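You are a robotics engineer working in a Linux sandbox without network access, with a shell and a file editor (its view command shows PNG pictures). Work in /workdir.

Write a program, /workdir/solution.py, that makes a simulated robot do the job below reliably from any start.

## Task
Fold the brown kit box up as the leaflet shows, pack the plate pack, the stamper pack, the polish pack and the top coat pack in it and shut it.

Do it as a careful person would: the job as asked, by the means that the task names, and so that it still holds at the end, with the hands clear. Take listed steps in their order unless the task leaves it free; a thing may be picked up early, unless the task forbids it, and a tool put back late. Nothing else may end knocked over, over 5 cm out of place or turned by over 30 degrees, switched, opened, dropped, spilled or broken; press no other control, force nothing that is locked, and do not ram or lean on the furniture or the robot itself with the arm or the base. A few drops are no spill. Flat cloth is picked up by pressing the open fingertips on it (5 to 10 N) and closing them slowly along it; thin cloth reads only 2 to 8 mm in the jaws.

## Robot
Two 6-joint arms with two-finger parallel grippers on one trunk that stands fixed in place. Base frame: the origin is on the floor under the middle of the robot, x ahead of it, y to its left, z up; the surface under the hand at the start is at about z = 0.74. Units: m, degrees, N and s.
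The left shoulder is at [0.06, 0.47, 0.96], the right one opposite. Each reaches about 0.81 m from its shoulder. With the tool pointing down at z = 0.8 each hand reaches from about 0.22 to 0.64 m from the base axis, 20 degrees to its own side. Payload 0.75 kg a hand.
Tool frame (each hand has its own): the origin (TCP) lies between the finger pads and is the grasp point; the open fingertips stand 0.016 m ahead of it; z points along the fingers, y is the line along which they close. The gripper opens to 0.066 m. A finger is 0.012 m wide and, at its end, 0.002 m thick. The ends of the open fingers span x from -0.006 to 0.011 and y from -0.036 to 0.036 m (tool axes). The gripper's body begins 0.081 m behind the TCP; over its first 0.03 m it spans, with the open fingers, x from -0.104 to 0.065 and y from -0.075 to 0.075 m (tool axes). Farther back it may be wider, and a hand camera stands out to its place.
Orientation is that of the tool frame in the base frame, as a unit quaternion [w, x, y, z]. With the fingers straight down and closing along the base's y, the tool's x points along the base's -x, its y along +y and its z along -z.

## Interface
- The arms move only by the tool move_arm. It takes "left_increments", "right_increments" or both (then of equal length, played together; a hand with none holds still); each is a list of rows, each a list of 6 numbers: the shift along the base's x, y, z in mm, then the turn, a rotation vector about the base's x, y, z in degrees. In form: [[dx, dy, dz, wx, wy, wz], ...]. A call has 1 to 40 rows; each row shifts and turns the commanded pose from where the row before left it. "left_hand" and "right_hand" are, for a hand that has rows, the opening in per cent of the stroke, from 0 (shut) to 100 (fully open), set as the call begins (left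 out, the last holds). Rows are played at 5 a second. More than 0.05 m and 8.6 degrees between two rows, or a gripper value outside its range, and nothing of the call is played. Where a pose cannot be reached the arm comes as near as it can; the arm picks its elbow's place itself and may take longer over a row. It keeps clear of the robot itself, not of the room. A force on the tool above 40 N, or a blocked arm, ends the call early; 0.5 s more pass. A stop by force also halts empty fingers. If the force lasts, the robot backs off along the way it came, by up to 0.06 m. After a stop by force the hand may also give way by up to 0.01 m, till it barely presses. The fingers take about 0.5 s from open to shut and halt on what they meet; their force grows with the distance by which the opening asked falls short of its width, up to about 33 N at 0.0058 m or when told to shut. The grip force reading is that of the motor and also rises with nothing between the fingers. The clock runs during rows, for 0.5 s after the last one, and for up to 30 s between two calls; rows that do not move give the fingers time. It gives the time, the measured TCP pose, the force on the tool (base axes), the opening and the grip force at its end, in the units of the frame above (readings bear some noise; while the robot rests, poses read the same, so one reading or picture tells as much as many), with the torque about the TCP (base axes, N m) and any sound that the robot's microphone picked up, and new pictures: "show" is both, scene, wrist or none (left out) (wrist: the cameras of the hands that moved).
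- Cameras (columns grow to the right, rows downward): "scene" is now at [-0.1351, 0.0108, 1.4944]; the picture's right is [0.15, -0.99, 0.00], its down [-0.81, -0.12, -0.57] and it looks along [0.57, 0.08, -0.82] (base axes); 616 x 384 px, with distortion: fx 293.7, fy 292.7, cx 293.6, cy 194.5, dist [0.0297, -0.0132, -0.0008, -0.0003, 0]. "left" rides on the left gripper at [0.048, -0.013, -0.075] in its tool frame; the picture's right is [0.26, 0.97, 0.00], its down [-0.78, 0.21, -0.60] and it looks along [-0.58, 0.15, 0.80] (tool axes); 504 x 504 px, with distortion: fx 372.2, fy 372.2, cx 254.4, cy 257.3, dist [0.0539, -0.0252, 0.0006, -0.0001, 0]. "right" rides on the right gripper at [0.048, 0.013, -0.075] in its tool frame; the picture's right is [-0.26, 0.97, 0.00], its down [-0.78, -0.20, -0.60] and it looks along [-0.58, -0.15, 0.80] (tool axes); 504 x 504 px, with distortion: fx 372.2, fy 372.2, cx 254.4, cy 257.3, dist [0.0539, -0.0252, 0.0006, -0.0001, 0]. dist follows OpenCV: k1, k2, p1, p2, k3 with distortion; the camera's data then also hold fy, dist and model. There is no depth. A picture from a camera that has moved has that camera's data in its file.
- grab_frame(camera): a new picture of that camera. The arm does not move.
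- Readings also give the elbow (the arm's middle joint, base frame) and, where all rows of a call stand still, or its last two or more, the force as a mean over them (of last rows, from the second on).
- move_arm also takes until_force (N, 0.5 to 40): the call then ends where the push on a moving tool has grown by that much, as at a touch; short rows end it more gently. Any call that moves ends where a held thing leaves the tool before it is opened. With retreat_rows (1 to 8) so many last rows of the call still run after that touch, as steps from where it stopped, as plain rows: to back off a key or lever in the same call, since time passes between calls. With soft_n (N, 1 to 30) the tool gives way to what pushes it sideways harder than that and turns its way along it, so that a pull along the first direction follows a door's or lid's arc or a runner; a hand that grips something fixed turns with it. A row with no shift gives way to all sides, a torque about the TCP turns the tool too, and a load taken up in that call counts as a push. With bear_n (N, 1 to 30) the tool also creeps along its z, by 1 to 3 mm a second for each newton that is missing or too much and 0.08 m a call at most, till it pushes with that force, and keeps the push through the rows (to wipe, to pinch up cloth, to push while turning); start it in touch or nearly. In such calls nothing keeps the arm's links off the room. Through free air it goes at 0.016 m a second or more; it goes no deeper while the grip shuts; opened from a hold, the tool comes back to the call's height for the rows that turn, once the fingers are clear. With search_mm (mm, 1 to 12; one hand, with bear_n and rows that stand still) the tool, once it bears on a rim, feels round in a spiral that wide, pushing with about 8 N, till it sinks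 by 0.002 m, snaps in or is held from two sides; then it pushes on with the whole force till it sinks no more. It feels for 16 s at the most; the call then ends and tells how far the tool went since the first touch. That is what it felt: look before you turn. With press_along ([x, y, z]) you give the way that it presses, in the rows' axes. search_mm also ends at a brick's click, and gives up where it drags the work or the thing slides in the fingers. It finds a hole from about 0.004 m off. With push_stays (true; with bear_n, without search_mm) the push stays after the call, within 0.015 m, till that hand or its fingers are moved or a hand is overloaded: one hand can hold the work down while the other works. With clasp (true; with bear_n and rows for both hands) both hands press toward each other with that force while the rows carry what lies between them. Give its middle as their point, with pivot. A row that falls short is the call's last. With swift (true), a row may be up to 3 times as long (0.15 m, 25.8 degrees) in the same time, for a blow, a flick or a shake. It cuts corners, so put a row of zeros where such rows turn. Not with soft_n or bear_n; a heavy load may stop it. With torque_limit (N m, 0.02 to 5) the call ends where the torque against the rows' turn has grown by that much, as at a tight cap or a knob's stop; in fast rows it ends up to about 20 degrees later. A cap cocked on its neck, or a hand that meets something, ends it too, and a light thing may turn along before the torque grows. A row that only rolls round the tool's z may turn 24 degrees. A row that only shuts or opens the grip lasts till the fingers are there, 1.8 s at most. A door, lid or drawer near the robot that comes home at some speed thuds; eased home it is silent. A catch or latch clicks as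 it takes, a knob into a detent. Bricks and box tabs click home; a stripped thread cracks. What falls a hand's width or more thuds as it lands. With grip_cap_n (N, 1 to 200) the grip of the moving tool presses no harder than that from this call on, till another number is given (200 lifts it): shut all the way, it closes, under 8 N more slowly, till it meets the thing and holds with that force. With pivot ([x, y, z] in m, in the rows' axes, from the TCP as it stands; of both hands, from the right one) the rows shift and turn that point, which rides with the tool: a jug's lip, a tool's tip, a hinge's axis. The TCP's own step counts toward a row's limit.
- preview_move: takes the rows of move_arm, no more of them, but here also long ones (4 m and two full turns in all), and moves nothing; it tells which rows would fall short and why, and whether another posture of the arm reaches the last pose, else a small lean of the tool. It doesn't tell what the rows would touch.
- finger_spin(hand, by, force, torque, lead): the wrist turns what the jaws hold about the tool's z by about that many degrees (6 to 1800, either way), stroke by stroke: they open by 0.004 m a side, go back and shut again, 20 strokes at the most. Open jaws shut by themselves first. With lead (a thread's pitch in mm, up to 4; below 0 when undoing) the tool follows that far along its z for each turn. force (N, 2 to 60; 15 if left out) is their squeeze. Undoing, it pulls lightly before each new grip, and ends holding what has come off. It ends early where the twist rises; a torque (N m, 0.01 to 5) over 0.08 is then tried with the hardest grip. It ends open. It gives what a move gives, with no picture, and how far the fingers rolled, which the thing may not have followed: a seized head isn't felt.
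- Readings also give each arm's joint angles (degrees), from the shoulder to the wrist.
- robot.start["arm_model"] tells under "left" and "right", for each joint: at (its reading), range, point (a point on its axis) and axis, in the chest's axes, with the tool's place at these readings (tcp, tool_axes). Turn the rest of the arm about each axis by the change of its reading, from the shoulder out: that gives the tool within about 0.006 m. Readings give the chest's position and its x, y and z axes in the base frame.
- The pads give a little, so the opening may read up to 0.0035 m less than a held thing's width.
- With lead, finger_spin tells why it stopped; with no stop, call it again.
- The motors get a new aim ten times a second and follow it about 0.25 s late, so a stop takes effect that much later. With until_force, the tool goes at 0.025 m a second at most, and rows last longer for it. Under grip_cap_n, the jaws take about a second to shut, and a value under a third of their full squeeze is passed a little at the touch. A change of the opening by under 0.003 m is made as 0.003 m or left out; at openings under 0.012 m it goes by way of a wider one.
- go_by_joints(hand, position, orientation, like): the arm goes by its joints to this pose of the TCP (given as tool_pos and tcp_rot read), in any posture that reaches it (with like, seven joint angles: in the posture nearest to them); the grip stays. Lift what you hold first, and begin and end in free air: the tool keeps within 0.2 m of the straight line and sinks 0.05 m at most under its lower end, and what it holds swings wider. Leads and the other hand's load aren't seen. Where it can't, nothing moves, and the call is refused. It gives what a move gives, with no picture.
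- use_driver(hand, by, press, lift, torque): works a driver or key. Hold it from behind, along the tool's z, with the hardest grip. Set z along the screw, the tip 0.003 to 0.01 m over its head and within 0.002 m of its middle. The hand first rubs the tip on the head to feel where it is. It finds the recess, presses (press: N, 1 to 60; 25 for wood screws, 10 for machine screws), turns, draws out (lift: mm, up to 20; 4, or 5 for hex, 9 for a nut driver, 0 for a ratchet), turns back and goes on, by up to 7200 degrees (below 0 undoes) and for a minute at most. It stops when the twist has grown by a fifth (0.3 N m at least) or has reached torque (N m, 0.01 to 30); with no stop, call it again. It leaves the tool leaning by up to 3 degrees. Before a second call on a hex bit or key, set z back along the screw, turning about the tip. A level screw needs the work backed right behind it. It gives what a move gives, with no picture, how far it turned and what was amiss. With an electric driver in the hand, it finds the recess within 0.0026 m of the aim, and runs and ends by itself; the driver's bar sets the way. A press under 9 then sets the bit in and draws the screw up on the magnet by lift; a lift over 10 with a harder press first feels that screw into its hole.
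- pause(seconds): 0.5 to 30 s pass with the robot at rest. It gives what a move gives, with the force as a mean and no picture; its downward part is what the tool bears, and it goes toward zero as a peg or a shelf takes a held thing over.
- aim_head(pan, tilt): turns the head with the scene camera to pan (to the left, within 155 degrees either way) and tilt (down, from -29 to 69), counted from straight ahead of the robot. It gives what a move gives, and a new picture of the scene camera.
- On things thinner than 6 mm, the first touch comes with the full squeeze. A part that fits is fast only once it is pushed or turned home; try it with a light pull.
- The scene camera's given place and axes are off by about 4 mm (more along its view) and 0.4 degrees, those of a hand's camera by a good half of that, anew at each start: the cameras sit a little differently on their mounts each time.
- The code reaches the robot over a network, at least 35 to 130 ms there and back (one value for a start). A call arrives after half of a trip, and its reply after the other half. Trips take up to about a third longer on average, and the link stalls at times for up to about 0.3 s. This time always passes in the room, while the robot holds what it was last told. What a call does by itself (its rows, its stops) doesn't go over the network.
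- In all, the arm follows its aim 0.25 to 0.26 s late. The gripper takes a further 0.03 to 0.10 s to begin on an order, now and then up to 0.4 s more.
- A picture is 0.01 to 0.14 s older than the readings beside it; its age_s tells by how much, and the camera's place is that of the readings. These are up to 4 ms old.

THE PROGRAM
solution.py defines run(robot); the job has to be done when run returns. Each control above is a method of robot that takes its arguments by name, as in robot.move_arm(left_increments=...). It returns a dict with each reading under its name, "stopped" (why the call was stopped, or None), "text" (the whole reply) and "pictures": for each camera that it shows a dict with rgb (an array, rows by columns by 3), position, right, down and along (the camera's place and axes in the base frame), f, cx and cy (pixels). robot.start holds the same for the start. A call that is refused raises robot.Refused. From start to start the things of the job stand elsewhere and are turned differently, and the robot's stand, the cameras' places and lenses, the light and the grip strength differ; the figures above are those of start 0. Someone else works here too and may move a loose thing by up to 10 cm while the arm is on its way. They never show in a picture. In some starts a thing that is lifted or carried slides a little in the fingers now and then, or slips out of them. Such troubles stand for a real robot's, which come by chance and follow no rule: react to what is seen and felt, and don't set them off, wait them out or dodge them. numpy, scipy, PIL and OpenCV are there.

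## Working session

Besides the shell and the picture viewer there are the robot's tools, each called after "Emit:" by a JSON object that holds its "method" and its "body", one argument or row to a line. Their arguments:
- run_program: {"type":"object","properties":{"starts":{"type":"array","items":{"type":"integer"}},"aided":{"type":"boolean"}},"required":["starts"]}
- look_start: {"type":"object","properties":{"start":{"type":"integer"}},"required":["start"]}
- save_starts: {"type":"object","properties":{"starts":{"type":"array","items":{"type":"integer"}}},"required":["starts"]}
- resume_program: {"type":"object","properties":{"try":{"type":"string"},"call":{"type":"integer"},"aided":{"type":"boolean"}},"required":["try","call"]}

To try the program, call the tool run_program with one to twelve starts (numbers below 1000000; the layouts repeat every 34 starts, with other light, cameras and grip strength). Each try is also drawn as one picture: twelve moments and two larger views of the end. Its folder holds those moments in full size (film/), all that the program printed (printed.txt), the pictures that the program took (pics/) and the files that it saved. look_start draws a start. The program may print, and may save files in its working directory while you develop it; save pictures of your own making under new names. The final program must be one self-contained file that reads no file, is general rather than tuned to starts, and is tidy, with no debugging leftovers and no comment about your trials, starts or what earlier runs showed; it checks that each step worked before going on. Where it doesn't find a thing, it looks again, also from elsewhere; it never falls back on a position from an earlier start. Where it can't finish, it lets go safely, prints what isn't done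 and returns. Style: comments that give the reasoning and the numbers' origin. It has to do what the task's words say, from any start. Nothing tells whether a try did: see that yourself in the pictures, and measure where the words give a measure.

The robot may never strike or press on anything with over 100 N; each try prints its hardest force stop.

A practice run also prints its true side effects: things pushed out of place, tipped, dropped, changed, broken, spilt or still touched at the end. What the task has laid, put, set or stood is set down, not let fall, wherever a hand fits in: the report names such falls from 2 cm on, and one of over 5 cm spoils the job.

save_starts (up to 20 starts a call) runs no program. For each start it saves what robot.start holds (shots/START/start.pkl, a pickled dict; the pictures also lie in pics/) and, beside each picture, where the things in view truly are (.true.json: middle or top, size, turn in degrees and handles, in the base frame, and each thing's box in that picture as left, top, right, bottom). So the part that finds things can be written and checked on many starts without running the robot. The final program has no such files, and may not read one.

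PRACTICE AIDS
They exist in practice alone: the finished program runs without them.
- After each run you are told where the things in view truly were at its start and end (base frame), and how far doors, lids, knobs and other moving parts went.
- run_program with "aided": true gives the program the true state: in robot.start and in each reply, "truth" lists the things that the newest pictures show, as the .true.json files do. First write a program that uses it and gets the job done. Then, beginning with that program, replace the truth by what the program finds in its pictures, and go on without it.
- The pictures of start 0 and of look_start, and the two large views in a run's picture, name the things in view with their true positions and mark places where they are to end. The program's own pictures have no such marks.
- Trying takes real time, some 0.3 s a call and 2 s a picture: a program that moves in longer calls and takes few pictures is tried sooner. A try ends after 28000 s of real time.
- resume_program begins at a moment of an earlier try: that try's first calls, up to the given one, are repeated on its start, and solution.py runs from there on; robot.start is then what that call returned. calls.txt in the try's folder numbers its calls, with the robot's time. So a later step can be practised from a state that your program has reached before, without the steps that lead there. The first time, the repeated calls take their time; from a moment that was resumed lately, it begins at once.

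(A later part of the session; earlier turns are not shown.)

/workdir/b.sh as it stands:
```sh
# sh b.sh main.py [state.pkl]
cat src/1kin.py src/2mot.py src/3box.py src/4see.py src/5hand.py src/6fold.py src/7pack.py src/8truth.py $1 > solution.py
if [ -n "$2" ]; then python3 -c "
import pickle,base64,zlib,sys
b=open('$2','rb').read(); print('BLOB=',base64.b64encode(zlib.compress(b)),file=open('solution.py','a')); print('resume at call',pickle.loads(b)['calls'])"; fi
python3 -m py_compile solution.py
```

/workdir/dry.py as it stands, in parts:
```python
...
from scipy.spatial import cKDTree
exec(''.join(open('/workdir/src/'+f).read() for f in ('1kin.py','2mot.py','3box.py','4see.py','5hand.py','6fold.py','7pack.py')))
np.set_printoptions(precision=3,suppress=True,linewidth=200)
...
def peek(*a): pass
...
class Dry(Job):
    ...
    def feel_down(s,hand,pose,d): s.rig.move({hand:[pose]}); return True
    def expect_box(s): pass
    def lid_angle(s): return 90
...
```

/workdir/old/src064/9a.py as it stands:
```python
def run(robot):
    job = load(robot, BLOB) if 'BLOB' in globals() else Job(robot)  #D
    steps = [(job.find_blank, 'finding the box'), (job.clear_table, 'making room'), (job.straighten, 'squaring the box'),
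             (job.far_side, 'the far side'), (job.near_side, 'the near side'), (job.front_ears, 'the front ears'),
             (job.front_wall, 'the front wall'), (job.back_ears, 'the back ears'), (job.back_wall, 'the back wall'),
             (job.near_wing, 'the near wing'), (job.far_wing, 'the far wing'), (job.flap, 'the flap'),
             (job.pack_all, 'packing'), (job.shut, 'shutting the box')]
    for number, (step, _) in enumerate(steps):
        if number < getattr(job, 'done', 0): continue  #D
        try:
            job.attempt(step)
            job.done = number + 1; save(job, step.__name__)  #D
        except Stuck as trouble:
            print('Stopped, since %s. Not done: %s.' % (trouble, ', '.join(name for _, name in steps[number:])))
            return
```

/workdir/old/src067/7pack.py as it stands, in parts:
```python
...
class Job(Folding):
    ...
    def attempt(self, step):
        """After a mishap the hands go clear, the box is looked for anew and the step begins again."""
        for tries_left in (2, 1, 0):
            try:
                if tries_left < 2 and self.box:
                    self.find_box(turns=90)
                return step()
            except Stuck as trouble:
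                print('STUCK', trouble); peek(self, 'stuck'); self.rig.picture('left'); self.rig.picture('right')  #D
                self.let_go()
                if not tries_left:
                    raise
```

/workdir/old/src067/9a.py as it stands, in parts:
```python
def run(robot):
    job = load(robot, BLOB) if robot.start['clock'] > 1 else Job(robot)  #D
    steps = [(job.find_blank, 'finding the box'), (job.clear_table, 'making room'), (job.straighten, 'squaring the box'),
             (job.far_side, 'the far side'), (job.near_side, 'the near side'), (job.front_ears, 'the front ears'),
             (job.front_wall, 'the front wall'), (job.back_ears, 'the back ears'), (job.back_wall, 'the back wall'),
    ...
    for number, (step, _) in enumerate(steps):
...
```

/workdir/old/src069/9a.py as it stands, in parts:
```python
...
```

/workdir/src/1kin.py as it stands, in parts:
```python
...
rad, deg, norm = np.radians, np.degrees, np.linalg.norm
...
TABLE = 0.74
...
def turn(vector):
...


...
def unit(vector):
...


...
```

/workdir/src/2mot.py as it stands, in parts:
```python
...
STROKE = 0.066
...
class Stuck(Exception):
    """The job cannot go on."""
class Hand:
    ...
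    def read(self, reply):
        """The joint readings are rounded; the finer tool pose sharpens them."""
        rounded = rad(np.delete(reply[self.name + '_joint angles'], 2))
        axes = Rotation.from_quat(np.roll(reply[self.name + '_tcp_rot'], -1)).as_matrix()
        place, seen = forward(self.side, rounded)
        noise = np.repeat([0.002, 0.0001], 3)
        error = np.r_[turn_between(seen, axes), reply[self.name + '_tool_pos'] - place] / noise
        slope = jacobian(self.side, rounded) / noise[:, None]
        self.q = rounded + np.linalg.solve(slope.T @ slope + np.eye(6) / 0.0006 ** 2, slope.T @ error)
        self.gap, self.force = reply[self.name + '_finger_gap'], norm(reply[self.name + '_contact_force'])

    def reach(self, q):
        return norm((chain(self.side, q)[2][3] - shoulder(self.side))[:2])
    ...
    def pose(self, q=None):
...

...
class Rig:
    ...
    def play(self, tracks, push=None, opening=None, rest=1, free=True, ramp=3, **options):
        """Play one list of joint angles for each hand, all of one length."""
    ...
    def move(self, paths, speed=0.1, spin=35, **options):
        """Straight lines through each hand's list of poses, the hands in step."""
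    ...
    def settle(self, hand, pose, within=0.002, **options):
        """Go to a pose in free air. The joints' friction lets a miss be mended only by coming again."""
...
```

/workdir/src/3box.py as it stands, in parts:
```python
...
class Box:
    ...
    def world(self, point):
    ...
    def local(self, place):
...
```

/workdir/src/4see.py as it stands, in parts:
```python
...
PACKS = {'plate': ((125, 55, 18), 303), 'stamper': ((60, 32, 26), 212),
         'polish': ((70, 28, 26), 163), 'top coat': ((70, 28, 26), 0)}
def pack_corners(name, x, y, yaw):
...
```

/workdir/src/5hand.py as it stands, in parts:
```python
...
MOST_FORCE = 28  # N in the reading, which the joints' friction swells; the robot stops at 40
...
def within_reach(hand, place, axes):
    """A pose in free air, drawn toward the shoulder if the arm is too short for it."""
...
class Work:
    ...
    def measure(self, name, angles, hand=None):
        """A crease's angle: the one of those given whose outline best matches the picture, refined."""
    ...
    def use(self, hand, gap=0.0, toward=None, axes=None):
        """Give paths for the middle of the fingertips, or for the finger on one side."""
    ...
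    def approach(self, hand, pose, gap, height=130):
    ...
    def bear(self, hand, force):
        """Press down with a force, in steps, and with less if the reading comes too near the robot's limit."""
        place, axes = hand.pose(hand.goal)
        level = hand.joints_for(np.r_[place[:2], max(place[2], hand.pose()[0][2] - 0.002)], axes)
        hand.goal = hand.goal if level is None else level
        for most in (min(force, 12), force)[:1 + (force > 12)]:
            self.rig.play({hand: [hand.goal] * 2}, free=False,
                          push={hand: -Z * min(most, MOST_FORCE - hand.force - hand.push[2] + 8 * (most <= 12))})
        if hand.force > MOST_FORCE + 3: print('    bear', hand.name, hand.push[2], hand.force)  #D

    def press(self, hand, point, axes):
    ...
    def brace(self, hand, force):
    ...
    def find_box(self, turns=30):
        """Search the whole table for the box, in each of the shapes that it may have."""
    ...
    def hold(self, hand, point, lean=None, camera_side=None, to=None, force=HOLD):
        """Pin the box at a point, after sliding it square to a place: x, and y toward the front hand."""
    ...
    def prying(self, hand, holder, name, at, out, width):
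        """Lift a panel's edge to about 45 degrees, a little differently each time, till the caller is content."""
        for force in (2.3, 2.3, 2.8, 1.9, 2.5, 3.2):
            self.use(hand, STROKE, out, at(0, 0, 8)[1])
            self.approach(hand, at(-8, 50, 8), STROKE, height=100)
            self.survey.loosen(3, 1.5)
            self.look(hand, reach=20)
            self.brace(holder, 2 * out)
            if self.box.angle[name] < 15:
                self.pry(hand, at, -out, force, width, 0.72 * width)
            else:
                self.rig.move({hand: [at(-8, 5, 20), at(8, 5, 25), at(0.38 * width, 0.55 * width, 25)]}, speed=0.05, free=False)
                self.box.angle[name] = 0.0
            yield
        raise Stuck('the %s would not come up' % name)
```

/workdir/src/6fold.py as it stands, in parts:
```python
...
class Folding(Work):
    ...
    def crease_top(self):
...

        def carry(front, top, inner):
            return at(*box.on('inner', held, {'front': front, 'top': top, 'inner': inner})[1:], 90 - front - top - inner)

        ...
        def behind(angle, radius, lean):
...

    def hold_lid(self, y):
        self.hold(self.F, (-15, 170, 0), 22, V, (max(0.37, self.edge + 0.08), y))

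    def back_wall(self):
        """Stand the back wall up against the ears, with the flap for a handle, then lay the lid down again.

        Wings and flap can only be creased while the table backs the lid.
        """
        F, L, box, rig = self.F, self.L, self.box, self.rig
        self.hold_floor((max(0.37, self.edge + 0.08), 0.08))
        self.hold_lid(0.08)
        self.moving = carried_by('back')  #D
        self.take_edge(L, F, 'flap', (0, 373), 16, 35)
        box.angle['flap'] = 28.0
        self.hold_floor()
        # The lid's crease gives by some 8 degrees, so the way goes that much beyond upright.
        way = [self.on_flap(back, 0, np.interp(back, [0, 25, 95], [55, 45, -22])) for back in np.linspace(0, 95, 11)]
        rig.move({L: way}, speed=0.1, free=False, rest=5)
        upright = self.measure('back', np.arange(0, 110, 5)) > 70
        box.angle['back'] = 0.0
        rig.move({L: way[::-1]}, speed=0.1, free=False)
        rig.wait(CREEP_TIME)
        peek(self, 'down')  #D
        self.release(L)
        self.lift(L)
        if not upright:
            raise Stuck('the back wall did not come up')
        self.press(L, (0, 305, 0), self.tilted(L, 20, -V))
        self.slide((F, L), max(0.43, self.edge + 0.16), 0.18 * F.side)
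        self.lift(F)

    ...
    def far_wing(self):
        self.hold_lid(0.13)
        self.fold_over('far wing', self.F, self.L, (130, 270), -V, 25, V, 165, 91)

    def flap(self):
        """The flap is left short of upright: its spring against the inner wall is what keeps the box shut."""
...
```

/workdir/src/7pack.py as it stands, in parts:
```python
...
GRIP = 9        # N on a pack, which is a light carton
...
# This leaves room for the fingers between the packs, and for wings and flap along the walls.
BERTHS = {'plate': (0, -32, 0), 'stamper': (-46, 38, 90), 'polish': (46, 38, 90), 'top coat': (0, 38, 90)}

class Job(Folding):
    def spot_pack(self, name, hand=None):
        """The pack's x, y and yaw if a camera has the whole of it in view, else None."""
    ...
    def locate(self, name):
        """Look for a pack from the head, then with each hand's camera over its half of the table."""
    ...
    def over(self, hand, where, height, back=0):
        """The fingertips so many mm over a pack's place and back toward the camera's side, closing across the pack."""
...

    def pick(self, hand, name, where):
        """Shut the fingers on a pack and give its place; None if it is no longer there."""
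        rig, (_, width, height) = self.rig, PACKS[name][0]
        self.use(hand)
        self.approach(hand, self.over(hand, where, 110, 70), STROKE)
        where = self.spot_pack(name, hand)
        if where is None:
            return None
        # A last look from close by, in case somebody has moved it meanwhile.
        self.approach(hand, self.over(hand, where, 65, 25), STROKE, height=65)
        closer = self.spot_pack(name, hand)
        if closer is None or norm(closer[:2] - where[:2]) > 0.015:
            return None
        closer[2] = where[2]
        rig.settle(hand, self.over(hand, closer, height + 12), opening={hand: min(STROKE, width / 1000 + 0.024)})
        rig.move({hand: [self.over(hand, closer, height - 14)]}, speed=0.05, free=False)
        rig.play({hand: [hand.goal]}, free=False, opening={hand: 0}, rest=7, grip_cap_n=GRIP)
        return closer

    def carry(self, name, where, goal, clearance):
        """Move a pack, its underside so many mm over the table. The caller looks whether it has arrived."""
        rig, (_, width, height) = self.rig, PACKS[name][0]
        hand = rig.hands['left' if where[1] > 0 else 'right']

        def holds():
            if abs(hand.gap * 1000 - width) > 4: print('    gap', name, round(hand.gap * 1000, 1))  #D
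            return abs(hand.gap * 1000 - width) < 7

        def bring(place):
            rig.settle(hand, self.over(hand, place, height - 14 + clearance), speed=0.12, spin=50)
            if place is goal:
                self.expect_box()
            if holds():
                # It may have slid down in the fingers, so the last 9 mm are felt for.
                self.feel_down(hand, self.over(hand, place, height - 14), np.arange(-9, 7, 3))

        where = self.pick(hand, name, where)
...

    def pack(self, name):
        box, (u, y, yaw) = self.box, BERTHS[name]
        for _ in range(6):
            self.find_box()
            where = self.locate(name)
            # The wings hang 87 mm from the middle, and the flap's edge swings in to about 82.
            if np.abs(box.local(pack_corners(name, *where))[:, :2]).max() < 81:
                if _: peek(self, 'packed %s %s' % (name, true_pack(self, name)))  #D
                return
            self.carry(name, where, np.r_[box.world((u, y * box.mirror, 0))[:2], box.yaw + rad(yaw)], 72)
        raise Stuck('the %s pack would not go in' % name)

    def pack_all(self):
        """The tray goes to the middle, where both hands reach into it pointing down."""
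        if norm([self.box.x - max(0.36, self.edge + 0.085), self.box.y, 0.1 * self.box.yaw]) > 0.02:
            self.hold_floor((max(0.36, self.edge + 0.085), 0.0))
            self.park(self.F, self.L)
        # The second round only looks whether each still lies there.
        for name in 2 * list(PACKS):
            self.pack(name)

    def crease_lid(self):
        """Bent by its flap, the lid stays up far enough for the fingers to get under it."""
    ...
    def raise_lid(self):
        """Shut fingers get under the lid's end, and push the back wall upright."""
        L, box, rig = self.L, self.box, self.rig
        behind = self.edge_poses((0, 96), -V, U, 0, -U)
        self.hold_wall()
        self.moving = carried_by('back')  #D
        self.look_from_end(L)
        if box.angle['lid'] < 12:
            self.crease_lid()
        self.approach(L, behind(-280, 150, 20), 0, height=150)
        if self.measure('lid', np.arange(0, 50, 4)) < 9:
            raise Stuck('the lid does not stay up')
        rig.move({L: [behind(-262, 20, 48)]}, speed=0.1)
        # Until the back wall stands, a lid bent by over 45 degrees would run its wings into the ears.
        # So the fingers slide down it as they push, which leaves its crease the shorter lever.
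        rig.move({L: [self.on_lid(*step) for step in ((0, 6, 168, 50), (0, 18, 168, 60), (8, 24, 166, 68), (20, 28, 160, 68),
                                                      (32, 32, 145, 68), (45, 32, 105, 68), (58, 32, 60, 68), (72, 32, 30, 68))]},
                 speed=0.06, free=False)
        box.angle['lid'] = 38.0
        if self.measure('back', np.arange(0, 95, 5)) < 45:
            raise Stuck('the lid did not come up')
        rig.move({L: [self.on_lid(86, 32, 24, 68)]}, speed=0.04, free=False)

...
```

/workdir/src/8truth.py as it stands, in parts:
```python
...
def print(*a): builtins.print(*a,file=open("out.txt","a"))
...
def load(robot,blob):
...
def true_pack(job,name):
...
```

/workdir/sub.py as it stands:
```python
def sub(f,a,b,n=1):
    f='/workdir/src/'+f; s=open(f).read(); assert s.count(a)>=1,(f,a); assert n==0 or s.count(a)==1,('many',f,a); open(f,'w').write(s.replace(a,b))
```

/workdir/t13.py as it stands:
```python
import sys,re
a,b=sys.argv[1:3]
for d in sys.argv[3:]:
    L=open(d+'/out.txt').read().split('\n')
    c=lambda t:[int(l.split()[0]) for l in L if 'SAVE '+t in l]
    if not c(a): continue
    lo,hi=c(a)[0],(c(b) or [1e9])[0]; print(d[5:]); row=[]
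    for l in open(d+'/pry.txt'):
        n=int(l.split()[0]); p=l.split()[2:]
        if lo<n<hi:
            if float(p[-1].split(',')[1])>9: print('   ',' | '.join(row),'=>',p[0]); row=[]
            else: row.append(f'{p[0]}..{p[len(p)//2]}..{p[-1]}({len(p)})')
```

Emit:
{"method": "run_program", "body": {
  "starts": [39,63,36],
  "aided": true
}}

```text
start 39: the program ran to its end; ended at 368 s after 285 calls; force stops 0; side effects: none; picture: runs/075_start39/film.png
truly, at the start (base frame, m): brown kit box middle [0.418, 0.061, 0.741], turned 143.0 degrees; plate pack middle [0.309, -0.388, 0.749], turned -119.0 degrees; brown kit box inside top [0.417, 0.06, 0.742], turned 143.0 degrees; stamper pack middle [0.476, -0.414, 0.753], turned 65.0 degrees; polish pack middle [0.433, 0.381, 0.753], turned -107.0 degrees; top coat pack middle [0.304, 0.322, 0.753], turned -123.0 degrees; brown kit box left lid wing middle [0.36, -0.198, 0.741], turned to 0.0 degrees (shut 90.0, open 0.0); brown kit box left back ear middle [0.439, -0.105, 0.741], turned to 0.0 degrees (shut 90.0, open 0.0); brown kit box lid middle [0.275, -0.13, 0.741], turned to 0.0 degrees (shut 90.0, open 0.0); brown kit box right front ear middle [0.397, 0.228, 0.741], turned to -0.0 degrees (shut 90.0, open 0.0); brown kit box right side middle [0.324, 0.131, 0.741], turned to 0.0 degrees (shut 90.0, open 0.0); brown kit box back wall middle [0.345, -0.036, 0.741], turned to -0.0 degrees (shut 90.0, open 0.0); brown kit box front wall middle [0.49, 0.157, 0.741], turned to -0.0 degrees (shut 90.0, open 0.0); brown kit box wall top middle [0.507, 0.18, 0.741], turned to -0.0 degrees (shut 90.0, open 0.0); brown kit box lid flap middle [0.208, -0.22, 0.741], turned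 to 0.0 degrees (shut 90.0, open 0.0); brown kit box inner wall middle [0.524, 0.203, 0.741], turned to -0.0 degrees (shut 90.0, open 0.0)
truly, at the end (base frame, m): brown kit box middle [0.422, 0.184, 0.741], turned -180.0 degrees; plate pack middle [0.32, -0.538, 0.749], turned -180.0 degrees; brown kit box inside top [0.422, 0.183, 0.742], turned -180.0 degrees; stamper pack middle [0.462, -0.538, 0.753], turned 0.0 degrees; polish pack middle [0.458, 0.544, 0.753], turned 179.0 degrees; top coat pack middle [0.318, 0.543, 0.753], turned 180.0 degrees; brown kit box right front ear middle [0.305, 0.306, 0.741], turned to -0.0 degrees (shut 90.0, open 0.0); brown kit box inner wall middle [0.422, 0.361, 0.741], turned to 0.1 degrees (shut 90.0, open 0.0); brown kit box wall top middle [0.422, 0.333, 0.741], turned to 0.1 degrees (shut 90.0, open 0.0); brown kit box front wall middle [0.422, 0.305, 0.741], turned to -0.0 degrees (shut 90.0, open 0.0); brown kit box right side middle [0.305, 0.184, 0.741], turned to 0.0 degrees (shut 90.0, open 0.0); brown kit box left front ear middle [0.539, 0.306, 0.741], turned to 0.0 degrees (shut 90.0, open 0.0)
truly, parts that move: brown kit box left lid wing turns from 90 (shut) to 0 (open) degrees: 0 at the start, 0 to 0.2 on the way, 0.2 at the end; brown kit box left back ear turns from 90 (shut) to 0 (open) degrees: 0 at the start, 0 to 0 on the way, 0 at the end; brown kit box lid turns from 90 (shut) to 0 (open) degrees: 0 at the start, 0 to 0.3 on the way, 0 at the end; brown kit box right front ear turns from 90 (shut) to 0 (open) degrees: -0 at the start, -0 to -0 on the way, -0 at the end; brown kit box right side turns from 90 (shut) to 0 (open) degrees: 0 at the start, 0 to 0 on the way, 0 at the end; brown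 kit box back wall turns from 90 (shut) to 0 (open) degrees: -0 at the start, -0.1 to -0 on the way, -0 at the end; brown kit box front wall turns from 90 (shut) to 0 (open) degrees: -0 at the start, -0 to -0 on the way, -0 at the end; brown kit box wall top turns from 90 (shut) to 0 (open) degrees: -0 at the start, -0.1 to 0.1 on the way, 0.1 at the end

start 63: the program ran to its end; ended at 363 s after 280 calls; force stops 0; side effects: none; picture: runs/075_start63/film.png
truly, at the start (base frame, m): brown kit box middle [0.475, 0.041, 0.741], turned -12.0 degrees; plate pack middle [0.417, -0.502, 0.749], turned -98.0 degrees; brown kit box inside top [0.475, 0.042, 0.742], turned -12.0 degrees; stamper pack middle [0.386, -0.238, 0.753], turned -158.0 degrees; polish pack middle [0.374, 0.435, 0.753], turned 65.0 degrees; top coat pack middle [0.625, 0.443, 0.753], turned -15.0 degrees; brown kit box left lid wing middle [0.418, 0.299, 0.741], turned to 0.0 degrees (shut 90.0, open 0.0); brown kit box left back ear middle [0.385, 0.182, 0.741], turned to 0.0 degrees (shut 90.0, open 0.0); brown kit box left front ear middle [0.335, -0.054, 0.741], turned to -0.0 degrees (shut 90.0, open 0.0); brown kit box lid middle [0.523, 0.273, 0.741], turned to 0.0 degrees (shut 90.0, open 0.0); brown kit box back wall middle [0.499, 0.159, 0.741], turned to -0.0 degrees (shut 90.0, open 0.0); brown kit box inner wall middle [0.438, -0.133, 0.741], turned to -0.0 degrees (shut 90.0, open 0.0); brown kit box wall top middle [0.444, -0.105, 0.741], turned to -0.0 degrees (shut 90.0, open 0.0); brown kit box front wall middle [0.45, -0.077, 0.741], turned to -0.0 degrees (shut 90.0, open 0.0); brown kit box left side middle [0.36, 0.065, 0.741], turned to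 0.0 degrees (shut 90.0, open 0.0); brown kit box lid flap middle [0.546, 0.384, 0.741], turned to 0.0 degrees (shut 90.0, open 0.0)
truly, at the end (base frame, m): brown kit box middle [0.435, -0.179, 0.741], turned -3.0 degrees; plate pack middle [0.379, -0.543, 0.749], turned 179.0 degrees; brown kit box inside top [0.435, -0.178, 0.742], turned -3.0 degrees; stamper pack middle [0.562, -0.543, 0.753], turned 180.0 degrees; polish pack middle [0.383, 0.542, 0.753], turned -1.0 degrees; top coat pack middle [0.527, 0.541, 0.753], turned 0.0 degrees; brown kit box left front ear middle [0.312, -0.294, 0.741], turned to -0.0 degrees (shut 90.0, open 0.0); brown kit box inner wall middle [0.426, -0.356, 0.741], turned to -0.0 degrees (shut 90.0, open 0.0); brown kit box wall top middle [0.427, -0.328, 0.741], turned to 0.0 degrees (shut 90.0, open 0.0); brown kit box front wall middle [0.429, -0.299, 0.741], turned to -0.0 degrees (shut 90.0, open 0.0); brown kit box left side middle [0.318, -0.173, 0.741], turned to -0.0 degrees (shut 90.0, open 0.0); brown kit box right front ear middle [0.545, -0.306, 0.741], turned to 0.0 degrees (shut 90.0, open 0.0)
truly, parts that move: brown kit box left lid wing turns from 90 (shut) to 0 (open) degrees: 0 at the start, 0 to 0.1 on the way, 0.1 at the end; brown kit box left back ear turns from 90 (shut) to 0 (open) degrees: 0 at the start, 0 to 0 on the way, 0 at the end; brown kit box left front ear turns from 90 (shut) to 0 (open) degrees: -0 at the start, -0 to -0 on the way, -0 at the end; brown kit box lid turns from 90 (shut) to 0 (open) degrees: 0 at the start, 0 to 0.3 on the way, 0 at the end; brown kit box back wall turns from 90 (shut) to 0 (open) degrees: -0 at the start, -0.1 to -0 on the way, -0 at the end; brown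 kit box inner wall turns from 90 (shut) to 0 (open) degrees: -0 at the start, -0 to 0.1 on the way, -0 at the end; brown kit box wall top turns from 90 (shut) to 0 (open) degrees: -0 at the start, -0 to -0 on the way, 0 at the end; brown kit box front wall turns from 90 (shut) to 0 (open) degrees: -0 at the start, -0 to -0 on the way, -0 at the end

start 36: the program ran to its end; ended at 370 s after 297 calls; force stops 0; side effects: none; picture: runs/075_start36/film.png
truly, at the start (base frame, m): brown kit box middle [0.48, 0.026, 0.741], turned 162.0 degrees; plate pack middle [0.418, -0.348, 0.751], turned -13.0 degrees; brown kit box inside top [0.479, 0.025, 0.742], turned 162.0 degrees; stamper pack middle [0.547, -0.434, 0.753], turned 16.0 degrees; polish pack middle [0.439, 0.443, 0.753], turned -129.0 degrees; top coat pack middle [0.525, 0.33, 0.753], turned 140.0 degrees; brown kit box right back ear middle [0.332, -0.053, 0.741], turned to -0.0 degrees (shut 90.0, open 0.0); brown kit box right lid wing middle [0.303, -0.171, 0.741], turned to -0.0 degrees (shut 90.0, open 0.0); brown kit box back wall middle [0.443, -0.089, 0.741], turned to -0.0 degrees (shut 90.0, open 0.0); brown kit box lid middle [0.407, -0.201, 0.741], turned to 0.0 degrees (shut 90.0, open 0.0); brown kit box right side middle [0.368, 0.062, 0.741], turned to -0.0 degrees (shut 90.0, open 0.0); brown kit box lid flap middle [0.372, -0.308, 0.741], turned to -0.0 degrees (shut 90.0, open 0.0); brown kit box left lid wing middle [0.509, -0.237, 0.741], turned to 0.0 degrees (shut 90.0, open 0.0); brown kit box left back ear middle [0.554, -0.124, 0.741], turned to 0.0 degrees (shut 90.0, open 0.0); brown kit box right front ear middle [0.406, 0.177, 0.741], turned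 to -0.0 degrees (shut 90.0, open 0.0); brown kit box left side middle [0.591, -0.01, 0.741], turned to 0.0 degrees (shut 90.0, open 0.0)
truly, at the end (base frame, m): brown kit box middle [0.437, 0.187, 0.741], turned -178.0 degrees; plate pack middle [0.385, -0.539, 0.749], turned -1.0 degrees; brown kit box inside top [0.437, 0.186, 0.742], turned -178.0 degrees; stamper pack middle [0.529, -0.539, 0.753], turned -1.0 degrees; polish pack middle [0.389, 0.54, 0.753], turned 180.0 degrees; top coat pack middle [0.547, 0.54, 0.753], turned -180.0 degrees; brown kit box right front ear middle [0.316, 0.304, 0.741], turned to -0.0 degrees (shut 90.0, open 0.0); brown kit box inner wall middle [0.43, 0.364, 0.741], turned to 0.2 degrees (shut 90.0, open 0.0); brown kit box wall top middle [0.431, 0.336, 0.741], turned to -0.2 degrees (shut 90.0, open 0.0); brown kit box front wall middle [0.432, 0.308, 0.741], turned to 0.0 degrees (shut 90.0, open 0.0); brown kit box right side middle [0.32, 0.183, 0.741], turned to 0.0 degrees (shut 90.0, open 0.0); brown kit box left front ear middle [0.549, 0.313, 0.741], turned to 0.0 degrees (shut 90.0, open 0.0)
truly, parts that move: brown kit box right back ear turns from 90 (shut) to 0 (open) degrees: -0 at the start, -0 to -0 on the way, 0 at the end; brown kit box right lid wing turns from 90 (shut) to 0 (open) degrees: -0 at the start, -0 to 0.1 on the way, 0.1 at the end; brown kit box back wall turns from 90 (shut) to 0 (open) degrees: -0 at the start, -0.1 to -0 on the way, -0 at the end; brown kit box lid turns from 90 (shut) to 0 (open) degrees: 0 at the start, 0 to 0.1 on the way, 0 at the end; brown kit box right side turns from 90 (shut) to 0 (open) degrees: -0 at the start, -0 to -0 on the way, 0 at the end; brown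 kit box lid flap turns from 90 (shut) to 0 (open) degrees: -0 at the start, -0 to 0.1 on the way, 0.1 at the end; brown kit box left lid wing turns from 90 (shut) to 0 (open) degrees: 0 at the start, 0 to 0.1 on the way, 0.1 at the end; brown kit box left back ear turns from 90 (shut) to 0 (open) degrees: 0 at the start, 0 to 0 on the way, 0 at the end
```

```bash
cd /workdir; for s in 39 63 36; do cut -c1-260 runs/075_start$s/out.txt; done
```

```text
    landed right 6.1
175 225s SAVE straighten  | 373 98 -2 / 365 100 -2
lid 0:-1.2/0.77 -1.5:-2.3/0.69 -3:-3.5/0.73 -4.5:-4.5/0.82 -3:-3.9/0.81 -2:-2.6/0.71 -1:-2.2/0.78 0:-1.5/0.74 1:-0.6/0.69 2:0.1/-0.49 3:0.3/-0.69 4.5:1.1/-0.95 3:-0.1/-0.09 1.5:-0.5/0.56 0:-1.1/0.75
reaching 0:0.1/-0.33 -1.5:-0.5/0.86 -3:-1.5/0.99 -4.5:-2.7/0.95 -3:-1.6/0.55 -2:-0.8/0.52 -1:-0.1/0.22 0:0.1/-0.21 1:0.3/-0.64 2:0.8/-0.87 3:1.5/-1.01 4.5:2.7/-1.00 3:1.9/-0.75 1.5:0.7/-0.71 0:-0.1/0.35
nw 0:1.3/-0.70 -1.5:0.4/-0.45 -3:-0.5/0.59 -4.5:-1.6/0.83 -3:-0.2/0.13 -2:0.1/-0.29 -1:0.6/-0.60 0:1.5/-0.59 1:2.1/-0.61 2:2.8/-0.60 3:4.0/-0.64 4.5:5.3/-0.66 3:3.6/-0.82 1.5:2.8/-0.70 0:1.3/-0.64
172 219s SAVE straighten  | 384 -97 -1 / 378 -97 -1
lid 0:1.6/-0.51 -1.5:0.4/-0.71 -3:-0.3/0.39 -4.5:-0.6/0.91 -3:0.2/-0.35 -2:0.4/-0.73 -1:0.8/-0.74 0:1.6/-0.80 1:2.3/-0.74 2:2.9/-0.83 3:3.8/-0.84 4.5:4.9/-0.92 3:3.9/-0.82 1.5:2.8/-0.84 0:1.7/-0.79
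reaching 0:-0.2/-0.31 -1.5:-0.5/0.84 -3:-1.1/1.07 -4.5:-2.5/1.14 -3:-1.4/0.76 -2:-0.7/0.69 -1:-0.3/0.19 0:-0.1/-0.17 1:0.1/-0.56 2:0.7/-0.79 3:1.3/-0.88 4.5:2.9/-1.11 3:1.6/-0.82 1.5:0.4/-0.53 0:-0.2/0.16
nw 0:-1.3/0.79 -1.5:-2.6/0.71 -3:-3.7/0.74 -4.5:-5.0/0.87 -3:-3.7/0.81 -2:-2.8/0.81 -1:-2.3/0.79 0:-1.3/0.81 1:-0.8/0.73 2:0.1/-0.15 3:0.5/-0.53 4.5:1.5/-0.81 3:0.4/-0.26 1.5:-0.3/0.61 0:-1.3/0.78
191 234s SAVE straighten  | 386 101 0 / 380 101 0
lid 0:-1.8/0.83 -1.5:-2.9/0.78 -3:-4.1/0.86 -4.5:-5.1/0.91 -3:-3.9/0.90 -2:-3.2/0.87 -1:-2.5/0.89 0:-1.8/0.78 1:-1.2/0.76 2:-0.4/0.48 3:-0.1/-0.37 4.5:0.4/-0.80 3:-0.4/0.30 1.5:-0.8/0.82 0:-1.9/0.83
reaching 0:0.1/-0.04 -1.5:-0.3/0.83 -3:-1.3/0.78 -4.5:-2.7/0.90 -3:-1.6/0.56 -2:-0.8/0.53 -1:-0.2/0.40 0:0.1/0.01 1:0.4/-0.48 2:0.7/-0.86 3:1.6/-0.99 4.5:2.5/-1.10 3:1.3/-0.65 1.5:0.3/-0.33 0:0.1/0.14
nw 0:1.2/-0.64 -1.5:0.2/0.37 -3:-0.2/0.76 -4.5:-1.5/0.80 -3:-0.3/0.40 -2:0.4/0.02 -1:0.8/-0.61 0:1.4/-0.77 1:2.2/-0.73 2:2.9/-0.73 3:3.6/-0.87 4.5:4.6/-0.92 3:3.7/-0.91 1.5:2.3/-0.86 0:1.2/-0.89
```

```bash
cd /workdir && python3 t13.py back_ears back_wall runs/069_start{31,33,8} runs/072_start{36,42,45,48,50,58,63}; echo FRONT; python3 t13.py front_ears front_wall runs/072_start{36,42,45,48}
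```

```text
069_start31
    -0.6,-0.2..0.1,0.5..0.3,2.0(9) | 0.8,1.3..0.8,1.3..0.8,1.3(1) => 23.5,32.5
    -3.3,-0.1..-0.5,0.6..-0.2,2.5(8) | -4.1,-0.2..-0.4,0.0..-0.2,0.3(5) => 24.1,34.6
    -1.1,-0.3..-0.5,0.3..-0.5,2.2(8) | -2.0,-0.2..-0.3,-0.2..-0.0,0.6(4) => 26.0,36.0
    -1.8,-0.1..-1.1,-0.1..-1.0,1.8(7) | -3.8,-0.2..-1.7,0.1..-1.5,0.1(4) => 15.9,31.4
069_start33
    -3.3,-1.0..1.3,-0.5..2.0,1.0(9) | 2.5,-0.4..2.8,-0.4..2.7,-0.1(3) => 22.7,32.9
069_start8
    -0.5,0.6..-0.0,1.2..0.0,1.5(6) | -1.1,-0.1..-0.1,0.0..-0.0,0.1(3) => 23.7,33.1
072_start36
    -4.1,-0.6..-0.2,-0.4..0.3,1.1(8) | 0.5,-0.0..0.8,0.1..0.8,0.1(2) => 20.4,31.6
072_start42
    -0.8,-0.1..-0.1,0.3..0.3,2.0(7) | 0.5,-0.2..0.6,-0.1..0.8,0.6(3) => 24.7,35.1
    0.5,-0.2..0.8,0.7..0.8,2.6(6) | -3.9,-0.0..1.5,0.6..1.6,0.8(3) => 21.5,32.5
072_start45
    -1.2,-0.4..-1.1,-0.3..0.2,3.8(8) | -0.1,-0.4..0.4,-0.2..0.5,2.2(3) => 29.1,36.1
    -0.2,0.6..-0.1,0.5..-0.1,2.4(9) | -5.0,-0.1..0.4,-0.1..0.7,0.3(8) => 22.4,34.6
072_start48
    0.3,0.2..2.1,0.6..3.4,3.7(11) | 1.2,-0.1..3.4,0.1..3.4,0.1(3) => 28.3,32.5
    0.9,0.3..1.5,1.4..1.9,2.8(5) | -1.0,-0.1..2.3,0.0..2.5,0.1(3) => 23.0,31.7
072_start50
    -6.1,-0.8..0.9,-0.4..9.3,2.5(8) | 1.0,-0.5..1.3,0.3..1.4,1.5(8) | -2.5,-0.4..0.8,-0.2..1.0,0.1(6) => 22.3,35.1
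    -4.4,-0.4..0.9,0.4..1.5,2.5(9) | 12.2,3.9..12.2,3.9..12.2,3.9(1) => 32.7,32.7
    -0.9,-0.2..2.2,0.1..2.5,2.6(13) | -2.0,-0.2..2.4,0.3..2.6,0.5(4) => 26.4,32.1
    1.5,0.5..1.7,0.9..1.6,1.9(7) | -2.7,-0.2..1.1,1.1..1.1,1.1(2) => 23.6,33.3
    1.7,-0.1..1.8,0.7..1.8,1.4(10) | -1.7,-0.2..0.5,-0.1..1.2,0.1(4) => 17.6,34.9
072_start58
    -3.5,-1.5..-0.7,-1.1..1.0,2.0(10) | -1.7,-0.7..0.4,-0.9..0.5,-0.0(4) => 19.5,33.5
072_start63
    0.4,-0.2..1.2,0.1..2.2,3.0(7) | 2.1,0.2..2.3,0.1..2.2,0.3(3) => 24.6,34.1
    -3.3,-0.2..0.3,0.1..0.8,2.3(10) | -0.3,-0.0..0.3,0.1..0.5,0.4(3) => 18.5,32.8
FRONT
072_start36
    -0.9,-0.6..-0.5,0.2..-0.0,1.6(7) | -0.2,-0.1..0.0,-0.0..0.4,0.2(3) => 26.4,41.4
072_start42
    -5.5,-0.9..0.2,-1.1..0.8,1.2(11) | 1.0,-0.6..1.2,-0.7..1.0,-0.2(3) => 27.5,43.5
072_start45
    -1.8,-0.5..1.3,-0.1..1.9,1.4(11) | 2.3,1.1..2.3,1.1..2.3,1.1(1) => 26.1,38.7
072_start48
    -0.5,-0.7..0.2,0.2..0.4,1.6(6) | 0.4,0.5..0.5,1.4..0.5,1.4(2) => 26.0,38.2
```

```bash
cd /workdir && python3 - <<'E'
from sub import sub
sub('2mot.py','''norm(reply[self.name + '_contact_force'])
''','''norm(reply[self.name + '_contact_force'])
        self.torque = np.array(reply[self.name + '_wrist_torque'])
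''')
sub('5hand.py','''        if hand.force > MOST_FORCE + 3: print('    bear', hand.name, hand.push[2], hand.force)  #D
''','''        self.level(hand)
        if hand.force > MOST_FORCE + 3: print('    bear', hand.name, hand.push[2], hand.force)  #D

    def level(self, hand):
        """Roll the hand till both fingers bear, for the box would spin under one. The torque tells how they share the load."""
        for _ in range(6):
            place, axes = hand.pose(hand.goal)
            line = unit(np.cross(axes[:, 1], Z))
            if abs(hand.torque @ line) < 0.1 - 0.007 * hand.push[2]:
                break
            # The wrist gives by about a degree for each N m.
            self.rig.move({hand: [(place, turn(line * rad(hand.torque @ line)) @ axes)]}, free=False, push={hand: hand.push})
        if _ > 4: print('    level', hand.name, round(hand.torque @ line, 2), hand.push)  #D
''')
sub('5hand.py','''            self.brace(holder, 2 * out)
''','''            self.brace(holder, 2 * out)
            self.level(holder)
''')
sub('6fold.py','''    def hold_lid(self, y):
        self.hold(self.F, (-15, 170, 0), 22, V, (max(0.37, self.edge + 0.08), y))''','''    def hold_lid(self, y):
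        self.hold(self.F, (-12, 185, 0), 24, V, (max(0.37, self.edge + 0.08), y))''')
sub('6fold.py','''(max(0.37, self.edge + 0.08), 0.08))
        self.hold_lid(0.08)''','''(max(0.37, self.edge + 0.08), 0.09))
        self.hold_lid(0.09)''')
sub('6fold.py','hold_lid(0.13)','hold_lid(0.135)',0)
sub('7pack.py','''BERTHS = {'plate': (0, -32, 0), 'stamper': (-46, 38, 90), 'polish': (46, 38, 90), 'top coat': (0, 38, 90)}''',
'''BERTHS = {'plate': (0, -34, 0), 'stamper': (-46, 39, 90), 'polish': (46, 43, 90), 'top coat': (0, 43, 90)}''')
s=open('src/7pack.py').read()
a=s.index('    def pick('); b=s.index('    def carry(')
s=s[:a]+'''    def pick(self, hand, name, where):
        """Shut the fingers on a pack and give its place; None if it is no longer there."""
        rig, (_, width, height) = self.rig, PACKS[name][0]
        self.use(hand)
        for view in ((110, 70), (140, 15), (120, 120)):
            self.approach(hand, within_reach(hand, *self.over(hand, where, *view)), STROKE)
            seen = self.spot_pack(name, hand)
            if seen is not None:
                break
        else:
            return None
        # A last look from close by, in case somebody has moved it meanwhile.
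        for view in ((65, 25), (75, 5), (70, 50)):
            self.approach(hand, self.over(hand, seen, *view), STROKE, height=65)
            where = self.spot_pack(name, hand)
            if where is not None:
                break
        if where is None or norm(where[:2] - seen[:2]) > 0.015:
            return None
        where[2] = seen[2]
        # In the tray, the walls and the other packs leave the fingers less room.
        spare = 11 if self.box.angle['front'] and np.abs(self.box.local(np.r_[where[:2], TABLE])).max() < 90 else 24
        rig.settle(hand, self.over(hand, where, height + 12), opening={hand: min(STROKE, (width + spare) / 1000)})
        rig.move({hand: [self.over(hand, where, height - 14)]}, speed=0.05, free=False)
        rig.play({hand: [hand.goal]}, free=False, opening={hand: 0}, rest=7, grip_cap_n=GRIP)
        return where

'''+s[b:]
a=s.index('    def pack('); b=s.index('    def pack_all(')
s=s[:a]+'''    def lies_well(self, name, where):
        """Whether a pack is clear of the plate pack, of the wings at 87 mm and of the flap, whose edge swings in to about 80."""
        u, v, _ = self.box.local(pack_corners(name, *where)).T
        if np.abs(u).max() > 85 or not -80 < v.min() < v.max() < 94:
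            return False
        plate = self.box.local(pack_corners('plate', *self.locate('plate')))[:, 1]
        return name == 'plate' or v.min() > plate.max() or v.max() < plate.min()

    def pack(self, name):
        box, (u, y, yaw) = self.box, BERTHS[name]
        for _ in range(6):
            self.find_box()
            where = self.locate(name)
            if _: peek(self, 'packed %s %s %s' % (name, true_pack(self, name), box.local(np.r_[where[:2], 0])[:2]))  #D
            if self.lies_well(name, where):
                return
            # All lie 4 mm toward the back wall, since the front wall is the thicker and takes the flap.
            self.carry(name, where, np.r_[box.world((u, y * box.mirror + 4, 0))[:2], box.yaw + rad(yaw)], 72)
        raise Stuck('the %s pack would not go in' % name)

'''+s[b:]
open('src/7pack.py','w').write(s)
sub('7pack.py','''                # It may have slid down in the fingers, so the last 9 mm are felt for.
''','''                # It may have slid down in the fingers, so the last 9 mm are felt for.
                rig.move({hand: [self.over(hand, place, height)]}, speed=0.08)
''')
sub('7pack.py','''        if box.angle['lid'] < 12:
            self.crease_lid()
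        self.approach(L, behind(-280, 150, 20), 0, height=150)
        if self.measure('lid', np.arange(0, 50, 4)) < 9:
            raise Stuck('the lid does not stay up')
''','''        for tries_left in (2, 1, 0):
            self.approach(L, behind(-280, 150, 20), 0, height=150)
            if self.measure('lid', np.arange(0, 50, 4)) > 9:
                break
            if not tries_left:
                raise Stuck('the lid does not stay up')
            self.crease_lid()
''')
E
sed -i 's/    def expect_box(s): pass/    def expect_box(s): pass\n    def level(s,h): pass/' dry.py; python3 t5.py; grep -n 'measured lid' runs/072*/out.txt | cut -c1-110
```

```text
    held [   0.    -172.886    0.921]
near_side: hands=28(fold_over/near_side) F:far side=10(bear/hold) F:far front ear=7(bear/hold) | front_wall: F:near front ear=0(seat_tabs/front_wall) F:far front ear=1(seat_tabs/front_wall) | back_ears: hands=30(ears/back_ears) F:top=1(bear/hold) F:inner=1(press/pin) F:front=0(bear/hold) F:far front ear=8(press/pin) F:near front ear=8(press/pin) | back_wall: F:top=10(bear/hold) F:inner=10(bear/hold) | near_wing: hands=33(prying/fold_over) | mid: F:top=10(press/pin) F:inner=10(press/pin) | shut: table=15(raise_lid/shut) F:front=0(press/pin) F:top=1(bear/hold) F:inner=1(press/pin) F:far front ear=8(bear/hold) F:near front ear=8(press/pin)
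    held [  -0.    -172.886    0.921]
near_side: hands=28(fold_over/near_side) F:far side=10(bear/hold) F:far front ear=7(bear/hold) | front_ears: JL=2(bear/slide) | front_wall: F:near front ear=0(seat_tabs/front_wall) F:far front ear=1(seat_tabs/front_wall) | back_ears: hands=30(ears/back_ears) F:top=1(bear/hold) F:inner=1(press/pin) F:front=0(bear/hold) F:far front ear=8(press/pin) F:near front ear=8(press/pin) | back_wall: F:top=10(press/pin) F:inner=10(press/pin) | near_wing: hands=33(prying/fold_over) | mid: F:top=10(press/pin) F:inner=10(press/pin) | shut: table=15(raise_lid/shut) F:front=0(press/pin) F:top=1(bear/hold) F:inner=1(press/pin) F:far front ear=8(press/pin) F:near front ear=8(press/pin)
runs/072_start36/out.txt:71:1138 measured lid lid=16/15 | 390 1 -1 / 379 -3 -1
runs/072_start42/out.txt:66:967 measured lid lid=14/15
runs/072_start45/out.txt:66:1118 measured lid lid=15/16 flap=70/67 | 388 8 1 / 380 5 1
runs/072_start48/out.txt:65:1001 measured lid lid=15/15 | 387 3 0 / 381 5 0
runs/072_start50/out.txt:70:1113 measured lid lid=14/16 | 362 9 -0 / 342 6 0
runs/072_start58/out.txt:68:1038 measured lid lid=14/15 flap=70/68 | 363 3 -0 / 351 1 0
runs/072_start63/out.txt:81:1480 measured lid front=90 lid=6/8 flap=70/68 | 377 -5 1 / 368 -6 1
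runs/072_start63/out.txt:87:1525 measured lid lid=10/12 flap=70/66 | 376 0 2 / 367 2 2
```

```bash
cd /workdir && sh b.sh src/9a.py
```

```text
(no output)
```

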